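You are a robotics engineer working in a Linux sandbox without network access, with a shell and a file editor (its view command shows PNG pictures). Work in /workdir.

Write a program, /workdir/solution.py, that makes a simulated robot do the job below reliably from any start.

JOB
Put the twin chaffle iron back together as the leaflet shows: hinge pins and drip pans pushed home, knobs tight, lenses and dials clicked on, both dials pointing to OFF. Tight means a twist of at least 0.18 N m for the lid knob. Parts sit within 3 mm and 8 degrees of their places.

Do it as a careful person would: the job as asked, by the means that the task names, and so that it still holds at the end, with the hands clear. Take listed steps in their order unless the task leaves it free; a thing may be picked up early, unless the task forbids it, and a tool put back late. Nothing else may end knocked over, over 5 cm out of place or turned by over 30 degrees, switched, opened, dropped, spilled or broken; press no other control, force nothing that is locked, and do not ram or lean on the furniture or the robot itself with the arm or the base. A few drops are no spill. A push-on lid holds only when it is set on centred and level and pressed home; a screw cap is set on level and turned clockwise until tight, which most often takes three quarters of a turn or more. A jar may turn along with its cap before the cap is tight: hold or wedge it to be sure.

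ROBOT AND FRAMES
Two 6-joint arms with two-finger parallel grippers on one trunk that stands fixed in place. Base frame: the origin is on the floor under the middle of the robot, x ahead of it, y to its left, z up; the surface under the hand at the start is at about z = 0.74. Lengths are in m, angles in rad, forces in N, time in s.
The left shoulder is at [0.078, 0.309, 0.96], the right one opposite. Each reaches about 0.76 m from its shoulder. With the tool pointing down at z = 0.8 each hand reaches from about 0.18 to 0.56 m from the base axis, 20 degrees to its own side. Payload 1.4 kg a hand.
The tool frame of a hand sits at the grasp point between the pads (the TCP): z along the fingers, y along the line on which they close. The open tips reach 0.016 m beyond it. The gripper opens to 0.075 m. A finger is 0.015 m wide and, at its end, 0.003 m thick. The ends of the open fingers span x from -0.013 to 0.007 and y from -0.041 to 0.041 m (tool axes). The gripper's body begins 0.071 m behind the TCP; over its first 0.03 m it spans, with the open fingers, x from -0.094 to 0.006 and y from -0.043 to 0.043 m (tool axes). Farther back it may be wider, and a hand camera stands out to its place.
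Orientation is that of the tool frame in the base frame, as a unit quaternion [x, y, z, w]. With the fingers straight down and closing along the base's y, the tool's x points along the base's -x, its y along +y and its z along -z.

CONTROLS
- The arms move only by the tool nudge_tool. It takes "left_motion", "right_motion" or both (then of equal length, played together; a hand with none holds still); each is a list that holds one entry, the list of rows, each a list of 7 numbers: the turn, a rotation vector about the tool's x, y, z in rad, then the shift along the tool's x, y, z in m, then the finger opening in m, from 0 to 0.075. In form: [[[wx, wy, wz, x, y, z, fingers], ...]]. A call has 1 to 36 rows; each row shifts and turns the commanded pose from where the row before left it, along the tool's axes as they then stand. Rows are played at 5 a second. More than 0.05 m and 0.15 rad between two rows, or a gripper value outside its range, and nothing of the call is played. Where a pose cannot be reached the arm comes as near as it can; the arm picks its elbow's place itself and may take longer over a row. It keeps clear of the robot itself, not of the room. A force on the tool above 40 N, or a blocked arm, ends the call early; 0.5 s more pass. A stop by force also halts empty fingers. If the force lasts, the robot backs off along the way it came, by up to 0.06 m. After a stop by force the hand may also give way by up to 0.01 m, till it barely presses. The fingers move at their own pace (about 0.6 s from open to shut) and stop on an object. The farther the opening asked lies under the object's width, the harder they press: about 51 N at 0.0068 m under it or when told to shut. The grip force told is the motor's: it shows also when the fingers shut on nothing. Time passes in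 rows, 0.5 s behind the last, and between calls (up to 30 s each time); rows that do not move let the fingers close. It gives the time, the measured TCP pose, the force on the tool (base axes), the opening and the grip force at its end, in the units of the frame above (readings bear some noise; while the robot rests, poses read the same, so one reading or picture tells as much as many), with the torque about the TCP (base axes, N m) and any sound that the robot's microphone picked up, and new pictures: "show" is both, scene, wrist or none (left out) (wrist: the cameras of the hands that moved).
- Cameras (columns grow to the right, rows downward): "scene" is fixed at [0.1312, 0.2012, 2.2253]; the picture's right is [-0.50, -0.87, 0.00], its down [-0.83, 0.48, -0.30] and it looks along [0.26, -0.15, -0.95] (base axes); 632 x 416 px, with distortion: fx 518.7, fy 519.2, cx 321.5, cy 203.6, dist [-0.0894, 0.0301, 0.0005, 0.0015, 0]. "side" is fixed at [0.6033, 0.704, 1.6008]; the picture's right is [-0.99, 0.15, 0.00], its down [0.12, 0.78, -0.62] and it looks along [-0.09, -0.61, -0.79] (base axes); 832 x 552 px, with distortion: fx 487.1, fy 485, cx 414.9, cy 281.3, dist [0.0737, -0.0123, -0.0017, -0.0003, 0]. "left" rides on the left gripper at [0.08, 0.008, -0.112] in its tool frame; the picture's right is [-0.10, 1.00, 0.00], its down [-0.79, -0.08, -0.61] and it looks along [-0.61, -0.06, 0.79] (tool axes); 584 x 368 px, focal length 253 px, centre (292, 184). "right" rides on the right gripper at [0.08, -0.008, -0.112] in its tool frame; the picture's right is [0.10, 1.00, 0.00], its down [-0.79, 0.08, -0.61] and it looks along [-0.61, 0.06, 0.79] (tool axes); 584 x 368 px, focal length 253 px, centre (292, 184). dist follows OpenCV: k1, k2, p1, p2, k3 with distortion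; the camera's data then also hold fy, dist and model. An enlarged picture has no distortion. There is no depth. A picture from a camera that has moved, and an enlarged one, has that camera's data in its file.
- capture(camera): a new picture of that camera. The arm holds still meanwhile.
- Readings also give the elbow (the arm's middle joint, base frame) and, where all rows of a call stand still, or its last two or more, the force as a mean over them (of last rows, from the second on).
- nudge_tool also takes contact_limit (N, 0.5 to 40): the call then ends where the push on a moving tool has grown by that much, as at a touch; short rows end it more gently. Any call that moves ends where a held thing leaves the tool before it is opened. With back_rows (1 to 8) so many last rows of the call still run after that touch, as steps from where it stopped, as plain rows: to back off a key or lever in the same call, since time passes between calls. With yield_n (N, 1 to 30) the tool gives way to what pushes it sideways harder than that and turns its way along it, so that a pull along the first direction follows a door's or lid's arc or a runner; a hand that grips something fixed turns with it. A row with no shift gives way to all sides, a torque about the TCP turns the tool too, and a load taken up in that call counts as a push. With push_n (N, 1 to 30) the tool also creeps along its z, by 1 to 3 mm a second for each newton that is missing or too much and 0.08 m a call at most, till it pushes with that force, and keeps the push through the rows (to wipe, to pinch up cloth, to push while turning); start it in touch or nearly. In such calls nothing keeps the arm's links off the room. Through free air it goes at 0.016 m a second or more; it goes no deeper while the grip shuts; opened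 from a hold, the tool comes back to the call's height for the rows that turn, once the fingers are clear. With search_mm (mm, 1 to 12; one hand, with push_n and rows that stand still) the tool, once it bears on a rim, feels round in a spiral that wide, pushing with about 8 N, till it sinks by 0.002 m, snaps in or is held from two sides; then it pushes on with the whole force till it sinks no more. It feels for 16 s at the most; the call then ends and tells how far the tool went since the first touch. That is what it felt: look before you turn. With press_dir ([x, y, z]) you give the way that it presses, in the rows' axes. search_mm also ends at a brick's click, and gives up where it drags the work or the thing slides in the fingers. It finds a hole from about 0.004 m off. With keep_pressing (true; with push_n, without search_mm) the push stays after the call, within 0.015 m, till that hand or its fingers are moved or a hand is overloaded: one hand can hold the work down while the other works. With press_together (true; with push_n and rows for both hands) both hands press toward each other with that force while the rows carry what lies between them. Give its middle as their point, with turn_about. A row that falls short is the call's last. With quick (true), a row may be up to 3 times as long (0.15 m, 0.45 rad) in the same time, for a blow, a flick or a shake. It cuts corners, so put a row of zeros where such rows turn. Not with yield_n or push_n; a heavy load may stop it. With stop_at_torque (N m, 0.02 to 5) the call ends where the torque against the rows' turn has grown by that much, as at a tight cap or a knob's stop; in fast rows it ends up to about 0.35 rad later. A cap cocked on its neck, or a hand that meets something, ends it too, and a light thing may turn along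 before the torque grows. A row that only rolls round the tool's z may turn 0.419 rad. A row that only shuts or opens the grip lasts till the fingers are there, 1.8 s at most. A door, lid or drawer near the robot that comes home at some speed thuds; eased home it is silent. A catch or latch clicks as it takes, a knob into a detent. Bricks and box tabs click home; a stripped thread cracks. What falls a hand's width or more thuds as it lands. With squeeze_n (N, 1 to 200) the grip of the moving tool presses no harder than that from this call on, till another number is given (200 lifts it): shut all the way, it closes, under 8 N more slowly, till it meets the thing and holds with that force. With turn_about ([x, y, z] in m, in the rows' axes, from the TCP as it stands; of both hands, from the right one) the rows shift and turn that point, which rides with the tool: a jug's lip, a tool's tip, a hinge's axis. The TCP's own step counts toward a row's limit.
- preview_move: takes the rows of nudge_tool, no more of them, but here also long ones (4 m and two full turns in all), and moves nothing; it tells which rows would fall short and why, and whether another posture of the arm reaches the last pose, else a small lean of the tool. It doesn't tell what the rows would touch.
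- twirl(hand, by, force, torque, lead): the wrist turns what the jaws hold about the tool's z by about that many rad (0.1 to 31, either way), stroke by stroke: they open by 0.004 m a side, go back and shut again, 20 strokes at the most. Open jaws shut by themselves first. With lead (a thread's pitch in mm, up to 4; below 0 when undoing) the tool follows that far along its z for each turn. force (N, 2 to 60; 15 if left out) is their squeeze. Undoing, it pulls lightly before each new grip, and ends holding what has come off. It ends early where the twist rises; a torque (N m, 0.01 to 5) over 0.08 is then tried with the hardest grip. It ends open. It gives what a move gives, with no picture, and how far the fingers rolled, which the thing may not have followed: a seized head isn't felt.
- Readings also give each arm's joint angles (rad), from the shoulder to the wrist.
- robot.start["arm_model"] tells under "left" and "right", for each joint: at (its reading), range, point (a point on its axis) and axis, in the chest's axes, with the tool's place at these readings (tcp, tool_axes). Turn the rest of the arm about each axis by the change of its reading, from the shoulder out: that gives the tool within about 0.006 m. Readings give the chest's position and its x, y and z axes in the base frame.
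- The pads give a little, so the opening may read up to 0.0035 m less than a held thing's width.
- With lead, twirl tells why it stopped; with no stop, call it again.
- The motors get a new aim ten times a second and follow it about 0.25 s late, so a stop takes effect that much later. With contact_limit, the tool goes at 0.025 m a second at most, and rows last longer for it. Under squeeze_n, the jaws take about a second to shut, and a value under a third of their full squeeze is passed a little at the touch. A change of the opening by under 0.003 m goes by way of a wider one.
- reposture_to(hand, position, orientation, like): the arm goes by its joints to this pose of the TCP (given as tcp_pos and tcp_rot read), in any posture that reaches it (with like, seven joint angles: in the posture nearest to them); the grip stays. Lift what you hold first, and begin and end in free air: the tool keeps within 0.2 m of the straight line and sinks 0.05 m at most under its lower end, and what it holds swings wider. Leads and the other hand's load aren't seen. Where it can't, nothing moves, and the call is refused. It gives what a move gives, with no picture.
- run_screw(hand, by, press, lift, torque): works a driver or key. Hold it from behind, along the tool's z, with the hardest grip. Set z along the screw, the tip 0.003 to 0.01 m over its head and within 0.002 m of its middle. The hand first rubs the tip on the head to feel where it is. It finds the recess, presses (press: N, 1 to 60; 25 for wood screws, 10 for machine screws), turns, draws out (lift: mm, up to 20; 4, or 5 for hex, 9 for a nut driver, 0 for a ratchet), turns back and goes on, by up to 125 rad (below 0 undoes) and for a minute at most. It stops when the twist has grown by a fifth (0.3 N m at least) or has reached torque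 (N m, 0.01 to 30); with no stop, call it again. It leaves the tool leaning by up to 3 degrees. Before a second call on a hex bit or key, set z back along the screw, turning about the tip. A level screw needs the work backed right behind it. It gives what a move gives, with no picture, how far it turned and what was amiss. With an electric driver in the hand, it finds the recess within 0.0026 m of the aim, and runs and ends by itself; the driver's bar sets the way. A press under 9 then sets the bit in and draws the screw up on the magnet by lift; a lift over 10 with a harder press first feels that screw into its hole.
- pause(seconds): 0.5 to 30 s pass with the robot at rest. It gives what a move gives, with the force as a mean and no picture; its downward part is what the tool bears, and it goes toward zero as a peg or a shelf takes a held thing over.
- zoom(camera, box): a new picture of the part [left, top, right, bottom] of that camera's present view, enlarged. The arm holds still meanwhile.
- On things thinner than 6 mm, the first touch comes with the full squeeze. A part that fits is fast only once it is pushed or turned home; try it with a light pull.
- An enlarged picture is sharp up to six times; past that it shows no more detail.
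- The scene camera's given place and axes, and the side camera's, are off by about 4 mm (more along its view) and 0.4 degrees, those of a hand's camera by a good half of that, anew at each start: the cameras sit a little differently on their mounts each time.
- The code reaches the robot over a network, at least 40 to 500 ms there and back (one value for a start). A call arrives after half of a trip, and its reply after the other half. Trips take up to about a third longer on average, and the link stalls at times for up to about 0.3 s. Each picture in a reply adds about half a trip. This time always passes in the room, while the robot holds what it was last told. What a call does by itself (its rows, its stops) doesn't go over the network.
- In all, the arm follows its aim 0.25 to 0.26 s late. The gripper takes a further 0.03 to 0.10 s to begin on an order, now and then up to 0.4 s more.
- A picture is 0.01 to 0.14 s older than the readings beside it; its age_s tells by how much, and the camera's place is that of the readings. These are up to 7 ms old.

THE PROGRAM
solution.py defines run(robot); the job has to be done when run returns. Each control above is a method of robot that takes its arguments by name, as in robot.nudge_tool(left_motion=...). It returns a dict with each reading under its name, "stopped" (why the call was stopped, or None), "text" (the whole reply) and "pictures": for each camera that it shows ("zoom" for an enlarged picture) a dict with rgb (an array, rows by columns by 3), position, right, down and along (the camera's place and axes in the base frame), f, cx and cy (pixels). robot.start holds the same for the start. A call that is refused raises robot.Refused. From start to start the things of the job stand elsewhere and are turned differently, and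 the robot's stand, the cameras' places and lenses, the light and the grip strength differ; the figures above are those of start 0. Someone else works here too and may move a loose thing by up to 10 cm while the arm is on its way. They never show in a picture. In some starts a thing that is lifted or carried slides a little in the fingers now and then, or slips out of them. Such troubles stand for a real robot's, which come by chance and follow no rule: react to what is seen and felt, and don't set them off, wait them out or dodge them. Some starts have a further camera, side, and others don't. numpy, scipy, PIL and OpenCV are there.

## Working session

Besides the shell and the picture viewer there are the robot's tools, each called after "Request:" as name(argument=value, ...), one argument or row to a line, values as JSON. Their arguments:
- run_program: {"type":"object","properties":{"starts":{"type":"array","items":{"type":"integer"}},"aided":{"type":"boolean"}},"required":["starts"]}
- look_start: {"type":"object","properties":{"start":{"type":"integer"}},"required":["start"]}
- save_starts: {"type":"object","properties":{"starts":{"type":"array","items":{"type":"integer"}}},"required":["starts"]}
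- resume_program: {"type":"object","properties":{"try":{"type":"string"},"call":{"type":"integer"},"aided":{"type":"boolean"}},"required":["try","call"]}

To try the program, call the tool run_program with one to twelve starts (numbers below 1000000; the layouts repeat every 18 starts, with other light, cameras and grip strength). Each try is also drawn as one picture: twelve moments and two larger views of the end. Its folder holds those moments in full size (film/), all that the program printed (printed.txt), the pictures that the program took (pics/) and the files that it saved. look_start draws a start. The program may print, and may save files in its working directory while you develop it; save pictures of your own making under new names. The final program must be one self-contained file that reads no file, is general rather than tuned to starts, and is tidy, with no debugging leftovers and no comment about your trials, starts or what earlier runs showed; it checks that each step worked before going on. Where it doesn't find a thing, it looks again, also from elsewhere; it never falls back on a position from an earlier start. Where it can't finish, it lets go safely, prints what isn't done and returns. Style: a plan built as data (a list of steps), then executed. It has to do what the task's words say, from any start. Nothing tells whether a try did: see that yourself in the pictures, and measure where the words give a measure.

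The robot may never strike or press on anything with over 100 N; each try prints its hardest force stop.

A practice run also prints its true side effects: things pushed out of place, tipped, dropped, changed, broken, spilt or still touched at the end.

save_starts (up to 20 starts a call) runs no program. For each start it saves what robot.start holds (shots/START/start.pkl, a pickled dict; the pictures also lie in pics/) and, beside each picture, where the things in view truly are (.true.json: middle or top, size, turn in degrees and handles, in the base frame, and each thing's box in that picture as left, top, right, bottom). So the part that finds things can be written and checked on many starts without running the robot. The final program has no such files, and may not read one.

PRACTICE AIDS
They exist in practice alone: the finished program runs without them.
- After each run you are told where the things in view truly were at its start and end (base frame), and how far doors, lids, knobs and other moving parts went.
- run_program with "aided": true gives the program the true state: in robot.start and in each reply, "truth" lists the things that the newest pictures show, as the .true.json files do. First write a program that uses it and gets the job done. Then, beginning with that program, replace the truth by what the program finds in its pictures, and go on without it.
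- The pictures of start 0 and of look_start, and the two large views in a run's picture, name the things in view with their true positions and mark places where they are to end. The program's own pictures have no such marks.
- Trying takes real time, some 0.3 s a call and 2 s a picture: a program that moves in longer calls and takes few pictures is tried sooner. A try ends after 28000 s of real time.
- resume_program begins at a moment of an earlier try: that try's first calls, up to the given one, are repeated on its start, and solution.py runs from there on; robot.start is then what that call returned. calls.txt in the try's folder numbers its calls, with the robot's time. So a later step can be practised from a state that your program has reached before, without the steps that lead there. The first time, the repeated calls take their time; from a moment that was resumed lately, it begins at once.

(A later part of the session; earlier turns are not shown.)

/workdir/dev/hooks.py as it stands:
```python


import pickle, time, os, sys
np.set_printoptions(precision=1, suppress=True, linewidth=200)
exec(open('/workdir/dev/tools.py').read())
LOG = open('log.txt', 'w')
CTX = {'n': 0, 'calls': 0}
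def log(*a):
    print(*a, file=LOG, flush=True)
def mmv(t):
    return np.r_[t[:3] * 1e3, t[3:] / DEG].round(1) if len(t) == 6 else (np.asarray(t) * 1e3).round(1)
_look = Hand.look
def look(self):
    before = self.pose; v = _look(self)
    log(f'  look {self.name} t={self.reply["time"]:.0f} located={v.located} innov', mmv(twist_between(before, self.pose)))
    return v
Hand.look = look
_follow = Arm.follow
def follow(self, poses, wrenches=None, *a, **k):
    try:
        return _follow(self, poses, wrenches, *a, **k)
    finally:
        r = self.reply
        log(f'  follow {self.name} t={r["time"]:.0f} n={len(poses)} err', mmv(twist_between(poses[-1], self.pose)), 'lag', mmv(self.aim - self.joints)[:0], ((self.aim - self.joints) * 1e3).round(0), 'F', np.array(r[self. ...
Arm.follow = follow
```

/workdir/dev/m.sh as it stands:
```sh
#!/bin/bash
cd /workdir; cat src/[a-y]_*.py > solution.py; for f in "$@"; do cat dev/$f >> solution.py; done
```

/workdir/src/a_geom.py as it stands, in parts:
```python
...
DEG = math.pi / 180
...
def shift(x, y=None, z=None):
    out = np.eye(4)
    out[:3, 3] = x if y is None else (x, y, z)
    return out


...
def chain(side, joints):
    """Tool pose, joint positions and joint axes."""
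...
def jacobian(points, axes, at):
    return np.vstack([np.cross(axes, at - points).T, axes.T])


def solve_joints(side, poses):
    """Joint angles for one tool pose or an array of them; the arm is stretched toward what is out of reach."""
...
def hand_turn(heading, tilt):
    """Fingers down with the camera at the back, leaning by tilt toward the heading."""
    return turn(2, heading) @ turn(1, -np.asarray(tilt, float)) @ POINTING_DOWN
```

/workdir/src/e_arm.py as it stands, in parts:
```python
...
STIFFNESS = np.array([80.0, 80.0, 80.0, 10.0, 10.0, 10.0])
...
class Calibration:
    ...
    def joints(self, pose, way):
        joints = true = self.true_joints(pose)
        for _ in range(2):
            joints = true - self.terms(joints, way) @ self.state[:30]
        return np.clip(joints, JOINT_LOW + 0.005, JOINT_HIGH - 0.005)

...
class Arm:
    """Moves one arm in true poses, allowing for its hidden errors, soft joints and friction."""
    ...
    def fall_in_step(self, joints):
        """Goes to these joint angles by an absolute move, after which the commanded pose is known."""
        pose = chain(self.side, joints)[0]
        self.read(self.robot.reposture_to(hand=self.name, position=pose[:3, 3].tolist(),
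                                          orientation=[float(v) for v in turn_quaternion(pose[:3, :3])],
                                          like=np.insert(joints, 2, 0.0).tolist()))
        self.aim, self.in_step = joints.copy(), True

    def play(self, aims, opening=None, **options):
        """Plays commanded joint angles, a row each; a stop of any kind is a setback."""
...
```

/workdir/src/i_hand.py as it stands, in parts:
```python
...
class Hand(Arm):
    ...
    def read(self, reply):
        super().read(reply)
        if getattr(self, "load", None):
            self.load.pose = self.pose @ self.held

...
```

```bash
cd /workdir/runs/011_start0; cat log.txt | cut -c1-220; cat printed.txt | tail -5
```

```text
  follow left t=22 n=41 err [ 0.3 -2.5 -0.5 -0.9  0.   0.3] lag [] [ 6. 12. -5. -4.  9. -0.] F [-1.6  0.8  0.5] w=74.7 
  look left t=22 located=True innov [-5.7 -8.3  3.8 -3.1 -1.1 -0.3]
  follow left t=28 n=22 err [-1.1  2.7 -1.2  0.9  0.2 -0.3] lag [] [ 5. 11. -8. -7.  9.  7.] F [-3.1  1.5 -0.3] w=74.7 
  look left t=28 located=True innov [ 1.6  1.4 -2.   0.7  0.5 -0. ]
  follow left t=36 n=28 err [-0.5  1.5  1.5  0.5 -0.2  0.3] lag [] [ -4.  -9.  -2.  -2. -12.  -8.] F [ 0.3 -0.3 -0.9] w=74.7 
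  look left t=36 located=True innov [-0.5  0.1  1.   0.2 -0.2 -0.1]
  follow left t=42 n=24 err [-0.  -1.6  0.2 -0.6  0.3 -0.2] lag [] [  7. -11.   3.   6.  13.   2.] F [1.7 0.  0.4] w=74.7 
  look left t=42 located=True innov [ 1.4 -1.1 -0.7  0.1  0.   0.1]
  follow left t=48 n=20 err [-1.6  1.9 -2.5  0.5  0.6  0.1] lag [] [ -3.  12.  -9. -12.   3.   7.] F [-2.3  0.3  0.1] w=74.7 
  look left t=48 located=True innov [ 0.  -0.2  0.4  0.  -0.  -0.1]
  follow left t=54 n=23 err [-0.9 -3.6  1.2 -0.5 -0.5 -0.3] lag [] [  1.  22. -22.  16.   5.   6.] F [-2.6  2.1 -0.1] w=40.2 
  follow left t=55 n=1 err [ 1.   1.  -0.  -0.   0.1  0.1] lag [] [ -6.  19. -18.  13.   6.   1.] F [-3.4  2.1 -0.7] w=40.2 
  look left t=55 located=True innov [-0.2  0.2 -0.7  0.1  0.   0.1]
base 0.7428785400148988 [-0.4  0.   0.4  0.  -0.   0. ]
  follow left t=57 n=3 err [ 0.9 -0.2  1.1 -0.1  0.1  0.1] lag [] [ 5. 16.  4. -6.  1. -1.] F [0.6 0.6 0.7] w=40.2 
  look left t=57 located=True innov [ 0.4  0.8 -0.2  0.1 -0.   0.1]
base 0.6831917346431791 [-0.4 -0.5  0.2  0.  -0.   0. ]
  follow left t=60 n=2 err [-1.6 -0.9  0.   0.1 -0.  -0.1] lag [] [ 1. 19. -0. -6.  3.  3.] F [ 0.  -0.7 -0.4] w=40.2 
  follow left t=60 n=1 err [-0.2  1.4 -0.4 -0.1  0.1 -0.1] lag [] [ -5.  21. -19.   3.  -5.  -4.] F [-3.   0.8  0.4] w=40.2 
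  follow left t=62 n=1 err [ 0.6 -0.3 -1.4  0.  -0.1  0. ] lag [] [  4.  17. -17.  10.   5.   8.] F [-0.9  0.6  0.9] w=40.2 
  follow left t=63 n=1 err [ 1.2  1.1 -0.9 -0.1  0.   0.2] lag [] [ -2. -14.  -4.  11.  -6.   1.] F [ 2.4 -1.6 -0.8] w=40.2 
time: 63.8
left_tcp_pos: [0.4734, 0.0499, 0.7953]
left_tcp_rot: [-0.009, 0.99, 0.017, 0.142]
left_wrist_force: [2.6, -2.2, -0.4]
left_mean force: [2.85, -2.29, -0.47]
left_moment: [-0.02, -0.18, 0.02]
left_width: 0.0259
left_gripper_force: 50.9
left_joint angles: [0.559, 0.906, 0.0, 1.243, 0.768, 1.751, 0.557]
left_elbow: [0.2561, 0.1789, 1.1237]
right_tcp_pos: [0.1187, -0.5142, 0.9992]
right_tcp_rot: [0.606, 0.795, -0.003, -0.001]
right_wrist_force: [0.5, -1.1, 0.3]
right_mean force: [0.21, -0.26, -0.19]
right_moment: [-0.04, 0.03, -0.02]
right_width: 0.0751
right_gripper_force: 0.0
right_joint angles: [-1.299, -0.023, 0.0, 1.772, 1.391, 1.578, 0.003]
right_elbow: [0.0633, -0.312, 1.223]
left joints allow a turn about the tool's z of: [2.618, -1.396]
chest position: [0.0001, -0.0, 0.9602]
chest axes: [[1.0, 0.0, 0.0], [0.0, 1.0, 0.0], [0.0, 0.0, 1.0]]
  follow left t=66 n=4 err [17.6 -2.1 -0.5 -0.3 -3.2 -0.1] lag [] [ 15. -30.  20.  45. -17.  22.] F [ 7.7 -2.8 -0.5] w=25.9 
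  follow left t=68 n=7 err [32.6 -2.2 -0.8 -0.6 -6.9  0.3] lag [] [ 21. -31.   9. 115. -59.  29.] F [10.2 -0.9  0. ] w=25.9 
  follow left t=71 n=9 err [38.2 -2.9 -0.7 -0.5 -8.2  1.8] lag [] [ 22. -35.  12. 142. -83.  10.] F [ 8.6 -1.8 -1.9] w=25.7 
  follow left t=74 n=12 err [41.  -2.3 -0.2 -0.6 -8.9  3.3] lag [] [ 27. -34.   9. 147. -98.  -9.] F [10.4 -2.6 -0.4] w=25.7 
  follow left t=78 n=12 err [41.5 -1.3 -0.1 -0.6 -8.7  4.3] lag [] [  32.  -35.   11.  137. -106.  -21.] F [10.1 -1.8 -1. ] w=25.7 
  follow left t=79 n=1 err [ 3.2  0.5 -0.2  0.  -0.7  0.6] lag [] [  5.  -2.  -9.  14. -10.  -3.] F [0.7 1.2 0.5] w=25.7 
  follow left t=82 n=5 err [-0.3 -0.2  1.6 -0.1 -0.1 -0. ] lag [] [ -3.  -9. -17.  10.  -0.  -4.] F [ 1.5 -1.5 -1.2] w=39.8 
  follow left t=96 n=60 err [ 0.4  2.   1.4  0.2 -0.2 -0. ] lag [] [ -1. -12.  -6.   7.  -4.  -2.] F [ 1.4  0.1 -2.3] w=39.8 
```

View /workdir/runs/011_start0/b0.02.png

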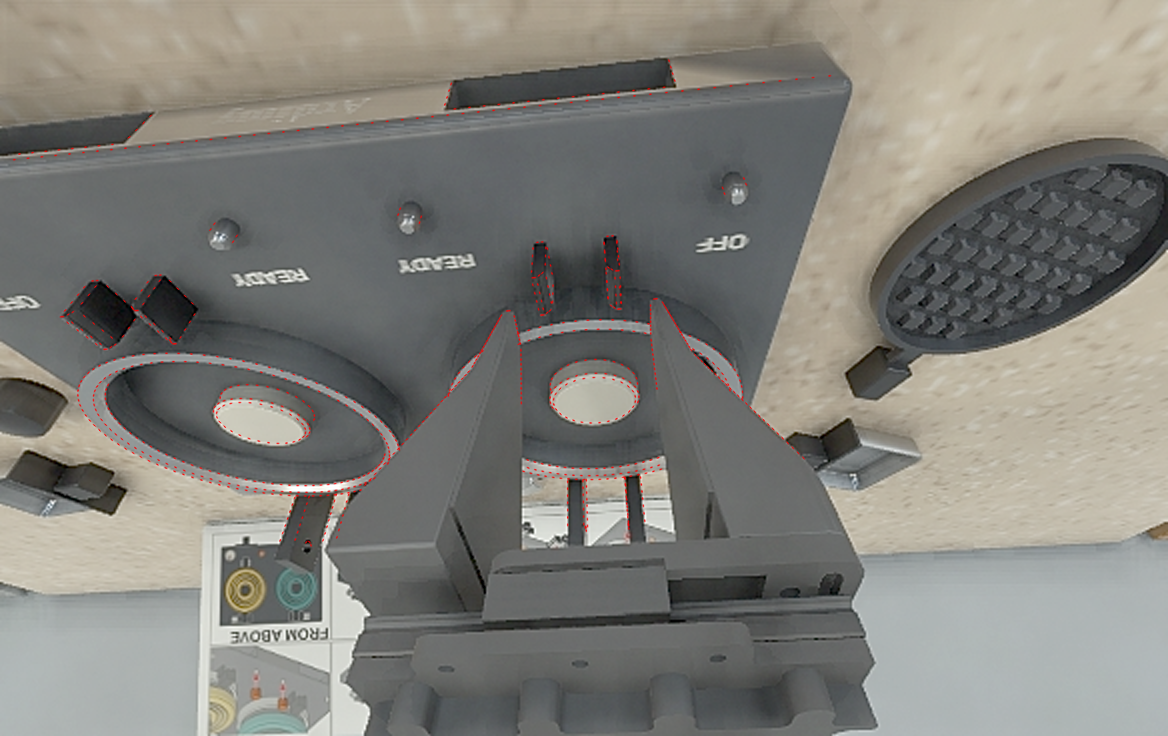

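```bash
cd /workdir; cat > dev/e8.py <<'E'
def run(robot):
    A=Arm(robot,'left')
    np.set_printoptions(precision=1,suppress=True,linewidth=200)
    for pos,hd,th in (((0.52,0.08,0.88),-0.2,20),):
        q=solve_joints(1,shift(*pos)@hand_turn(hd,th*DEG))
        A.fall_in_step(q)
        log('q',q.round(2))
        F=np.array([5,17,11,9,7,6])*1e-3
        for j,inc in ((0,0.6),(1,0.6),(2,1.2),(3,1.5)):
            e=np.eye(6)[j]
            for mode in (0,1):
                A.play([q-e*0.04]*2+[q-e*0.02,q,q+e*0.01,q+e*0.02,q+e*0.02]); q0=A.joints.copy(); out=[]
                for k in range(1,7):
                    a=q+e*(0.02+k*inc*1e-3)
                    A.play(([a-e*F] if mode else [])+[a,a]); out.append((A.joints-q0)*1e3)
                out=np.array(out); log('j',j,'inc',inc,'mode',mode,'lag0',((q+e*0.02-q0)*1e3).round(1),'resp',out[:,j].round(2),'others',np.abs(np.delete(out,j,1)).max().round(1))
            for rep in range(2):
              for n in (1,3,6):
                A.play([q-e*0.04]*3+[q+e*(-0.04+0.06*(i+1)/n) for i in range(n)]+[q+e*0.02]); log('   approach rows',n,((A.aim-A.joints)*1e3).round(1))
E
dev/m.sh hooks.py e8.py
```

```text
(no output)
```

Request:
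run_program(
  starts=[2],
)

```text
start 2: the program ran to its end; ended at 116 s after 81 calls; force stops 0; side effects: none; picture: runs/012_start2/film.png
truly, at the start (base frame, m): twin chaffle iron base middle [0.523, -0.08, 0.781], turned -93.0 degrees; heating ring middle [0.325, 0.137, 0.744], turned -99.0 degrees; lower waffle plate middle [0.471, 0.153, 0.748], turned 90.0 degrees; upper waffle plate middle [0.342, 0.35, 0.764], turned 143.0 degrees; teal iron lid middle [0.553, 0.355, 0.755], turned 2.0 degrees; hinge pin middle [0.666, 0.127, 0.748], turned -64.0 degrees; drip pan middle [0.678, 0.261, 0.75], turned 86.0 degrees; heating ring middle [0.327, -0.02, 0.744], turned -119.0 degrees; lower waffle plate middle [0.476, -0.321, 0.748], turned -98.0 degrees; upper waffle plate middle [0.404, -0.529, 0.764], turned -56.0 degrees; yellow iron lid middle [0.588, -0.558, 0.755], turned 160.0 degrees; hinge pin middle [0.708, -0.415, 0.748], turned 25.0 degrees; drip pan middle [0.64, -0.312, 0.75], turned -132.0 degrees; lid knob middle [0.361, 0.221, 0.75], turned 129.0 degrees; heat dial middle [0.318, -0.281, 0.749], turned 168.0 degrees; lamp lens middle [0.28, 0.052, 0.747], turned 126.0 degrees
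truly, at the end (base frame, m): twin chaffle iron base middle [0.523, -0.08, 0.781], turned -93.0 degrees; heating ring middle [0.325, 0.137, 0.744], turned -99.0 degrees; lower waffle plate middle [0.471, 0.153, 0.748], turned 90.0 degrees; upper waffle plate middle [0.342, 0.35, 0.764], turned 143.0 degrees; teal iron lid middle [0.553, 0.355, 0.755], turned 2.0 degrees; hinge pin middle [0.666, 0.127, 0.748], turned -64.0 degrees; drip pan middle [0.678, 0.261, 0.75], turned 86.0 degrees; heating ring middle [0.327, -0.02, 0.744], turned -119.0 degrees; lower waffle plate middle [0.476, -0.321, 0.748], turned -98.0 degrees; upper waffle plate middle [0.404, -0.529, 0.764], turned -56.0 degrees; yellow iron lid middle [0.588, -0.558, 0.755], turned 160.0 degrees; hinge pin middle [0.708, -0.415, 0.748], turned 25.0 degrees; drip pan middle [0.64, -0.312, 0.75], turned -132.0 degrees; lid knob middle [0.361, 0.221, 0.75], turned 129.0 degrees; heat dial middle [0.318, -0.281, 0.749], turned 168.0 degrees; lamp lens middle [0.28, 0.052, 0.747], turned 126.0 degrees
```

```bash
cd /workdir/runs/012_start2; cat log.txt | cut -c1-220
```

```text
q [0.5 0.8 1.  0.9 1.7 0.2]
j 0 inc 0.6 mode 0 lag0 [ 4.6 11.3 -5.1  0.9  0.5  1.2] resp [0.2 0.2 2.5 2.5 3.1 3.1] others 0.7
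j 0 inc 0.6 mode 1 lag0 [  2.9  11.  -10.    5.2  -1.8  -0.4] resp [1.7 1.7 2.8 3.  2.7 3.8] others 6.0
   approach rows 1 [ 6.3  8.1 -6.8  5.6 -1.6 -1.6]
   approach rows 3 [ 4.2  8.3 -7.   4.9 -1.6 -1. ]
   approach rows 6 [ 4.3  7.1 -8.2  7.8 -1.6 -1. ]
   approach rows 1 [  7.6   7.3 -12.   13.9   1.5  -0.4]
   approach rows 3 [ 2.4  5.2 -9.8 10.1 -0.1  0.2]
   approach rows 6 [ 8.4  5.7 -6.7  5.2  0.4  0.2]
j 1 inc 0.6 mode 0 lag0 [ -3.2  16.8 -11.6   5.9   0.6   0.5] resp [-0.4 -0.3 -0.2  0.   0.   7.3] others 1.6
j 1 inc 0.6 mode 1 lag0 [-2.4 12.4 -2.1  1.   0.3  1.1] resp [1.7 2.1 3.  2.4 5.2 4.5] others 4.4
   approach rows 1 [-1.2 18.9 -6.7  7.8  1.   2. ]
   approach rows 3 [-1.1 13.9 -3.  -0.2  0.3  0.5]
   approach rows 6 [-1.1 15.3 -7.6  7.8  1.2  0.6]
   approach rows 1 [-2.1 15.9 -4.9 -1.7  0.7  1.7]
   approach rows 3 [-1.9 16.9  1.3  1.8 -0.4  1.1]
   approach rows 6 [-1.3 16.2 -1.5  4.7 -0.4  1.5]
j 2 inc 1.2 mode 0 lag0 [-0.2 -6.7  8.2 -0.6  0.1  0.1] resp [0.  5.1 5.1 5.1 5.6 5.6] others 1.4
j 2 inc 1.2 mode 1 lag0 [-1.3 -6.6 -6.8  3.4 -0.8  1. ] resp [ -8.4  -6.7 -10.   -8.5  -4.5  -4.2] others 9.0
   approach rows 1 [-0.1 -5.2  8.4  3.2  0.6  0.9]
   approach rows 3 [ 0.7 -5.4  4.6 -0.9 -1.2  1.3]
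   approach rows 6 [-1.6 -4.8  1.4  5.9 -1.9  0.7]
   approach rows 1 [-1.1 -1.3 -1.9  9.9 -2.2 -0.1]
   approach rows 3 [ -0.3  -0.5 -10.1   7.4  -2.1   0. ]
   approach rows 6 [-0.6 -0.5 -8.1 10.1 -2.9  1.5]
j 3 inc 1.5 mode 0 lag0 [-1.3 -0.5 -5.7  8.6 -3.  -0.3] resp [-0.  -0.   0.1  0.2  5.9  5.9] others 1.7
j 3 inc 1.5 mode 1 lag0 [-1.2  0.3 -5.3 13.7 -3.2  0.7] resp [ 6.8 15.2 12.9 12.6 15.9 20. ] others 11.1
   approach rows 1 [-2.3  0.4  4.6 11.1 -4.6 -0.2]
   approach rows 3 [-3.7 -0.4 -5.  17.6 -3.4 -0.2]
   approach rows 6 [-2.6 -0.1 -2.3  5.  -5.2 -0.9]
   approach rows 1 [-1.8 -0.4 -1.3 11.6 -4.5 -0.2]
   approach rows 3 [-3.  -0.1  1.1 10.9 -5.1 -0.8]
   approach rows 6 [-2.  -0.3 -1.7 17.3 -4.2 -0.1]
```

```bash
cd /workdir; head -c 600 runs/012_start2/calls.txt; cat > dev/e8.py <<'E'
def run(robot):
    A=Arm(robot,'left')
    np.set_printoptions(precision=1,suppress=True,linewidth=200)
    q=solve_joints(1,shift(0.52,0.08,0.88)@hand_turn(-0.2,20*DEG))
    A.fall_in_step(q)
    def tau():
        r=robot.pause(seconds=3); p,pts,ax=chain(1,A.joints); q0=A.joints.copy(); A.read(r)
        W=np.r_[r['left_mean force'],r['left_moment']]
        return -(jacobian(pts,ax,p[:3,3]).T@W/STIFFNESS*1e3), (A.joints-q0)*1e3
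    for j in (0,2):
        e=np.eye(6)[j]
        for rep,(n,kw) in enumerate([(1,{}),(3,{}),(6,{}),(1,{}),(3,{}),(6,{}),(1,{'quick':True}),(1,{'quick':True}),(1,{'quick':True})]):
            A.play([q-e*0.04]*3+[q+e*(-0.04+0.06*(i+1)/n) for i in range(n)]+[q+e*0.02],**kw); lag=(A.aim-A.joints)*1e3; t,c=tau()
            log(j,n,kw,'lag',lag,'tau/K',t,'diff',lag-t,'cart',(chain(1,A.aim)[0]-chain(1,A.joints+t*1e-3)[0])[:3,3]*1e3,'creep',np.abs(c).max().round(1))
E
dev/m.sh hooks.py e8.py
```

```text
1 1.4 s reposture_to
2 3.4 s nudge_tool
3 4.3 s nudge_tool
4 5.2 s nudge_tool
5 6.2 s nudge_tool
6 7.2 s nudge_tool
7 8.1 s nudge_tool
8 9.1 s nudge_tool
9 11.0 s nudge_tool
10 12.2 s nudge_tool
11 13.3 s nudge_tool
12 14.5 s nudge_tool
13 15.6 s nudge_tool
14 16.8 s nudge_tool
15 17.9 s nudge_tool
16 19.5 s nudge_tool
17 21.4 s nudge_tool
18 24.0 s nudge_tool
19 25.6 s nudge_tool
20 27.5 s nudge_tool
21 30.1 s nudge_tool
22 32.0 s nudge_tool
23 33.0 s nudge_tool
24 33.9 s nudge_tool
25 34.9 s nudge_tool
26 35.8 s nudge_tool
27 36.8 s nudge_tool
28 37.7 s nudge_tool
29 39.7 s nudge_tool
30 40.
```

Request:
run_program(
  starts=[2],
)

```text
start 2: the program ran to its end; ended at 99 s after 37 calls; force stops 0; side effects: none; picture: runs/013_start2/film.png
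truly, at the start (base frame, m): twin chaffle iron base middle [0.523, -0.08, 0.781], turned -93.0 degrees; heating ring middle [0.325, 0.137, 0.744], turned -99.0 degrees; lower waffle plate middle [0.471, 0.153, 0.748], turned 90.0 degrees; upper waffle plate middle [0.342, 0.35, 0.764], turned 143.0 degrees; teal iron lid middle [0.553, 0.355, 0.755], turned 2.0 degrees; hinge pin middle [0.666, 0.127, 0.748], turned -64.0 degrees; drip pan middle [0.678, 0.261, 0.75], turned 86.0 degrees; heating ring middle [0.327, -0.02, 0.744], turned -119.0 degrees; lower waffle plate middle [0.476, -0.321, 0.748], turned -98.0 degrees; upper waffle plate middle [0.404, -0.529, 0.764], turned -56.0 degrees; yellow iron lid middle [0.588, -0.558, 0.755], turned 160.0 degrees; hinge pin middle [0.708, -0.415, 0.748], turned 25.0 degrees; drip pan middle [0.64, -0.312, 0.75], turned -132.0 degrees; lid knob middle [0.361, 0.221, 0.75], turned 129.0 degrees; heat dial middle [0.318, -0.281, 0.749], turned 168.0 degrees; lamp lens middle [0.28, 0.052, 0.747], turned 126.0 degrees
truly, at the end (base frame, m): twin chaffle iron base middle [0.523, -0.08, 0.781], turned -93.0 degrees; heating ring middle [0.325, 0.137, 0.744], turned -99.0 degrees; lower waffle plate middle [0.471, 0.153, 0.748], turned 90.0 degrees; upper waffle plate middle [0.342, 0.35, 0.764], turned 143.0 degrees; teal iron lid middle [0.553, 0.355, 0.755], turned 2.0 degrees; hinge pin middle [0.666, 0.127, 0.748], turned -64.0 degrees; drip pan middle [0.678, 0.261, 0.75], turned 86.0 degrees; heating ring middle [0.327, -0.02, 0.744], turned -119.0 degrees; lower waffle plate middle [0.476, -0.321, 0.748], turned -98.0 degrees; upper waffle plate middle [0.404, -0.529, 0.764], turned -56.0 degrees; yellow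 iron lid middle [0.588, -0.558, 0.755], turned 160.0 degrees; hinge pin middle [0.708, -0.415, 0.748], turned 25.0 degrees; drip pan middle [0.64, -0.312, 0.75], turned -132.0 degrees; lid knob middle [0.361, 0.221, 0.75], turned 129.0 degrees; heat dial middle [0.318, -0.281, 0.749], turned 168.0 degrees; lamp lens middle [0.28, 0.052, 0.747], turned 126.0 degrees
```

```bash
cd /workdir/runs/013_start2; cat log.txt | cut -c1-220
```

```text
0 1 {} lag [ 4.8 11.8 -5.8  1.1  0.7  3. ] tau/K [  3.2  -5.1 -10.8 -74.9  -7.4   3.1] diff [ 1.6 16.8  5.1 76.   8.1 -0.1] cart [-18.1  10.1 -13.9] creep 0.3
0 3 {} lag [ 4.1 10.3 -4.8  0.6  1.1  1.9] tau/K [  2.6  -4.7 -10.7 -71.8  -6.3   5.5] diff [ 1.5 15.   5.9 72.4  7.4 -3.6] cart [-17.6   9.8 -13. ] creep 1.0
0 6 {} lag [ 6.2  9.6 -8.1  6.   0.7  2.2] tau/K [  2.2  -4.1  -8.9 -59.8  -4.5   5.6] diff [ 3.9 13.7  0.8 65.8  5.1 -3.4] cart [-15.6   7.  -10.3] creep 1.2
0 1 {} lag [ 6.3  9.1 -8.   6.2  0.7  2.1] tau/K [  1.9  -0.6  -3.8 -30.5  -4.4   7.4] diff [ 4.4  9.7 -4.1 36.7  5.2 -5.3] cart [-8.1  3.  -5.1] creep 0.4
0 3 {} lag [5.8 4.3 3.  0.3 0.8 3.3] tau/K [  1.3  -6.1 -12.1 -79.6  -0.7   6.3] diff [ 4.5 10.4 15.1 79.8  1.5 -3. ] cart [-21.9   9.2 -14.1] creep 1.2
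0 6 {} lag [7.  4.1 0.5 0.8 1.2 2.5] tau/K [ 1.8  6.1  8.2 45.8 -4.2  0. ] diff [  5.1  -1.9  -7.7 -45.1   5.4   2.5] cart [11.1 -7.5  4.8] creep 1.6
0 1 {'quick': True} lag [ 5.3  4.7 -4.6  2.2  0.7  1.4] tau/K [ 1.9  1.1  0.3 -2.5 -7.   2.1] diff [ 3.5  3.6 -4.9  4.7  7.7 -0.8] cart [-0.2 -0.1 -0.4] creep 1.0
0 1 {'quick': True} lag [  7.2   4.3 -16.1   8.7   0.8   2.5] tau/K [  3.3  -5.6  -8.9 -54.   -6.4   3.8] diff [ 3.9 10.  -7.1 62.7  7.2 -1.3] cart [-12.8   6.   -6. ] creep 0.8
0 1 {'quick': True} lag [  9.7   4.1 -11.8   6.5   0.6   2.8] tau/K [  3.1  -7.7 -13.1 -79.2  -8.3   4.3] diff [ 6.5 11.8  1.3 85.7  8.9 -1.5] cart [-20.2   8.6 -10.9] creep 1.1
2 1 {} lag [ -1.5   3.5 -13.4  10.    0.3   4.2] tau/K [-1.8 -0.1  0.2  1.9  4.9 -4.4] diff [  0.3   3.6 -13.6   8.1  -4.6   8.6] cart [ 0.6 -1.9  1.6] creep 1.0
2 3 {} lag [-1.3  3.2  1.6  7.8  0.6  0.5] tau/K [-0.7  6.   8.  43.4 -0.2 -2.7] diff [ -0.7  -2.8  -6.4 -35.6   0.7   3.1] cart [ 9.8 -4.6  4.5] creep 1.6
2 6 {} lag [-1.7  3.7 -1.   6.2  1.2  2.6] tau/K [ -0.5   0.6  -1.1 -11.   -0.7  -0.4] diff [-1.1  3.1  0.1 17.2  1.9  3. ] cart [-3.8  2.3 -2.2] creep 0.8
2 1 {} lag [-0.2  3.4 -4.7  3.   1.8  0.6] tau/K [ 0.3  1.8  3.  17.5 -2.9 -0.8] diff [ -0.4   1.6  -7.7 -14.6   4.7   1.4] cart [ 5.3 -1.7  1.9] creep 0.7
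2 3 {} lag [-0.5  3.6  9.2 -2.3  2.6  1.9] tau/K [-0.5  5.9  7.1 36.5  2.7 -5.5] diff [ -0.   -2.4   2.1 -38.8  -0.1   7.4] cart [ 8.3 -4.7  2.1] creep 1.9
2 6 {} lag [-0.1  2.9  2.9  5.4  2.6  2.1] tau/K [ 0.3  4.8  5.6 27.6  2.8 -3.3] diff [ -0.4  -2.   -2.7 -22.3  -0.2   5.4] cart [ 5.7 -2.9  2.5] creep 0.3
2 1 {'quick': True} lag [-0.6  3.2  9.6  0.6  1.9  2.1] tau/K [-0.4  5.1  7.  39.5 -0.3 -2.5] diff [ -0.2  -1.8   2.6 -38.9   2.2   4.7] cart [ 8.2 -3.8  1.5] creep 0.4
2 1 {'quick': True} lag [-0.5  3.7 -4.3  0.8  2.3  1.6] tau/K [-0.7  0.9  2.2 14.7  6.4 -3.6] diff [  0.2   2.8  -6.5 -13.9  -4.1   5.2] cart [ 4.  -3.1  1. ] creep 0.3
2 1 {'quick': True} lag [-0.2  2.9  1.9  6.   1.3  0.9] tau/K [ 0.4  4.7  7.1 41.2 -1.7 -5.4] diff [ -0.6  -1.8  -5.2 -35.2   3.    6.3] cart [ 9.5 -4.   3.7] creep 1.6
```

```bash
cd /workdir; ls -la; ls -la src dev; wc -l src/*.py dev/*.py; cat dev/m.sh; cat dev/hooks.py
```

```text
total 112
drwxr-xr-x  8 agent agent  4096 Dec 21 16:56 .
drwxr-xr-x 22 root  root   4096 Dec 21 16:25 ..
drwxr-xr-x  2 agent agent  4096 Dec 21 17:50 dev
drwxr-xr-x  2 agent agent  4096 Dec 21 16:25 pics
drwxr-xr-x 31 agent agent  4096 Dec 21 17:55 runs
drwxr-xr-x 20 agent agent  4096 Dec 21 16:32 shots
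-rw-r--r--  1 agent agent 81832 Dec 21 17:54 solution.py
drwxr-xr-x  2 agent agent  4096 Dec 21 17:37 src
drwxr-xr-x  3 agent agent  4096 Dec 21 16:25 start0
dev:
total 192
drwxr-xr-x 2 agent agent  4096 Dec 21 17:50 .
drwxr-xr-x 8 agent agent  4096 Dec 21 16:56 ..
-rwxr-xr-x 1 agent agent    55 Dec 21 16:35 b.sh
-rw-r--r-- 1 agent agent  1920 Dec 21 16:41 common.py
-rw-r--r-- 1 agent agent   843 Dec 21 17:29 cu.py
-rw-r--r-- 1 agent agent 25951 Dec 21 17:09 dims.pkl
-rw-r--r-- 1 agent agent  1692 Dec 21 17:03 dims1.py
-rw-r--r-- 1 agent agent  5519 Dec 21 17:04 dims2.py
-rw-r--r-- 1 agent agent   820 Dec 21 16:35 e1.py
-rw-r--r-- 1 agent agent  1614 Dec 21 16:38 e2.py
-rw-r--r-- 1 agent agent  2808 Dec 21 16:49 e3.py
-rw-r--r-- 1 agent agent  1227 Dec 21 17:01 e4.py
-rw-r--r-- 1 agent agent  2122 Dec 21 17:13 e5.py
-rw-r--r-- 1 agent agent  1699 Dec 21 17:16 e6.py
-rw-r--r-- 1 agent agent  1051 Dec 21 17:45 e7.py
-rw-r--r-- 1 agent agent   904 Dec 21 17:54 e8.py
-rw-r--r-- 1 agent agent  1816 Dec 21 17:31 f1.py
-rw-r--r-- 1 agent agent  1039 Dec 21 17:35 f2.py
-rw-r--r-- 1 agent agent  1544 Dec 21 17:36 f3.py
-rw-r--r-- 1 agent agent   913 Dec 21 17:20 fing.py
-rw-r--r-- 1 agent agent  2968 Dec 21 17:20 fing2.py
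-rw-r--r-- 1 agent agent  2788 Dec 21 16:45 fit0.py
-rw-r--r-- 1 agent agent   334 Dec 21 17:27 fl.py
-rw-r--r-- 1 agent agent  1705 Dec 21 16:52 fr.py
-rw-r--r-- 1 agent agent  1068 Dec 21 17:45 hooks.py
-rw-r--r-- 1 agent agent   618 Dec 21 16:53 k.py
-rw-r--r-- 1 agent agent   804 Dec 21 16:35 kin.py
-rw-r--r-- 1 agent agent  1129 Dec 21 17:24 lay.py
-rw-r--r-- 1 agent agent  4962 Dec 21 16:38 lib0.py
-rw-r--r-- 1 agent agent  4283 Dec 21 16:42 loc0.py
-rwxr-xr-x 1 agent agent   109 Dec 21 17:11 m.sh
-rw-r--r-- 1 agent agent  1510 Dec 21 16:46 meas.py
-rw-r--r-- 1 agent agent  1702 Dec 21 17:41 p1.py
-rw-r--r-- 1 agent agent  1108 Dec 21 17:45 p2.py
-rw-r--r-- 1 agent agent   361 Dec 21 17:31 sh0.py
-rw-r--r-- 1 agent agent  1251 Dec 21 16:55 t.py
-rw-r--r-- 1 agent agent  1268 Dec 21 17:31 tools.py
-rw-r--r-- 1 agent agent  1740 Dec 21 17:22 v.py
-rw-r--r-- 1 agent agent   454 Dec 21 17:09 v2.py

src:
total 104
drwxr-xr-x 2 agent agent  4096 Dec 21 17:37 .
drwxr-xr-x 8 agent agent  4096 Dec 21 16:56 ..
-rw-r--r-- 1 agent agent  7264 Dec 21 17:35 a_geom.py
-rw-r--r-- 1 agent agent  6906 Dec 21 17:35 b_shape_core.py
-rw-r--r-- 1 agent agent  9933 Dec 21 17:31 c_fit.py
-rw-r--r-- 1 agent agent  6792 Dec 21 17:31 d_map.py
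-rw-r--r-- 1 agent agent  9331 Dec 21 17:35 e_arm.py
-rw-r--r-- 1 agent agent 10508 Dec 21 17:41 f_parts.py
-rw-r--r-- 1 agent agent  2004 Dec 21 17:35 f_steps.py
-rw-r--r-- 1 agent agent  4974 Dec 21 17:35 g_find.py
-rw-r--r-- 1 agent agent  7477 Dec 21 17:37 h_world.py
-rw-r--r-- 1 agent agent  7243 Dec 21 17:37 i_hand.py
-rw-r--r-- 1 agent agent  7428 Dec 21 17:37 j_planner.py
   203 src/a_geom.py
   134 src/b_shape_core.py
   196 src/c_fit.py
   107 src/d_map.py
   180 src/e_arm.py
   214 src/f_parts.py
    49 src/f_steps.py
    82 src/g_find.py
   147 src/h_world.py
   139 src/i_hand.py
   130 src/j_planner.py
    41 dev/common.py
    20 dev/cu.py
    34 dev/dims1.py
    92 dev/dims2.py
    19 dev/e1.py
    32 dev/e2.py
    57 dev/e3.py
    24 dev/e4.py
    36 dev/e5.py
    29 dev/e6.py
    20 dev/e7.py
    14 dev/e8.py
    29 dev/f1.py
    14 dev/f2.py
    28 dev/f3.py
    18 dev/fing.py
    45 dev/fing2.py
    44 dev/fit0.py
     9 dev/fl.py
    29 dev/fr.py
    25 dev/hooks.py
    11 dev/k.py
    19 dev/kin.py
    19 dev/lay.py
   100 dev/lib0.py
    84 dev/loc0.py
    25 dev/meas.py
    31 dev/p1.py
    22 dev/p2.py
     7 dev/sh0.py
    22 dev/t.py
    17 dev/tools.py
    19 dev/v.py
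    10 dev/v2.py
  2626 total
#!/bin/bash
cd /workdir; cat src/[a-y]_*.py > solution.py; for f in "$@"; do cat dev/$f >> solution.py; done


import pickle, time, os, sys
np.set_printoptions(precision=1, suppress=True, linewidth=200)
exec(open('/workdir/dev/tools.py').read())
LOG = open('log.txt', 'w')
CTX = {'n': 0, 'calls': 0}
def log(*a):
    print(*a, file=LOG, flush=True)
def mmv(t):
    return np.r_[t[:3] * 1e3, t[3:] / DEG].round(1) if len(t) == 6 else (np.asarray(t) * 1e3).round(1)
_look = Hand.look
def look(self):
    before = self.pose; v = _look(self)
    log(f'  look {self.name} t={self.reply["time"]:.0f} located={v.located} innov', mmv(twist_between(before, self.pose)))
    return v
Hand.look = look
_follow = Arm.follow
def follow(self, poses, wrenches=None, *a, **k):
    try:
        return _follow(self, poses, wrenches, *a, **k)
    finally:
        r = self.reply
        log(f'  follow {self.name} t={r["time"]:.0f} n={len(poses)} err', mmv(twist_between(poses[-1], self.pose)), 'lag', mmv(self.aim - self.joints)[:0], ((self.aim - self.joints) * 1e3).round(0), 'F', np.array(r[self.name + '_wrist_force']), 'w=%.1f' % (self.width * 1e3), r['stopped'] or '')
Arm.follow = follow
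```

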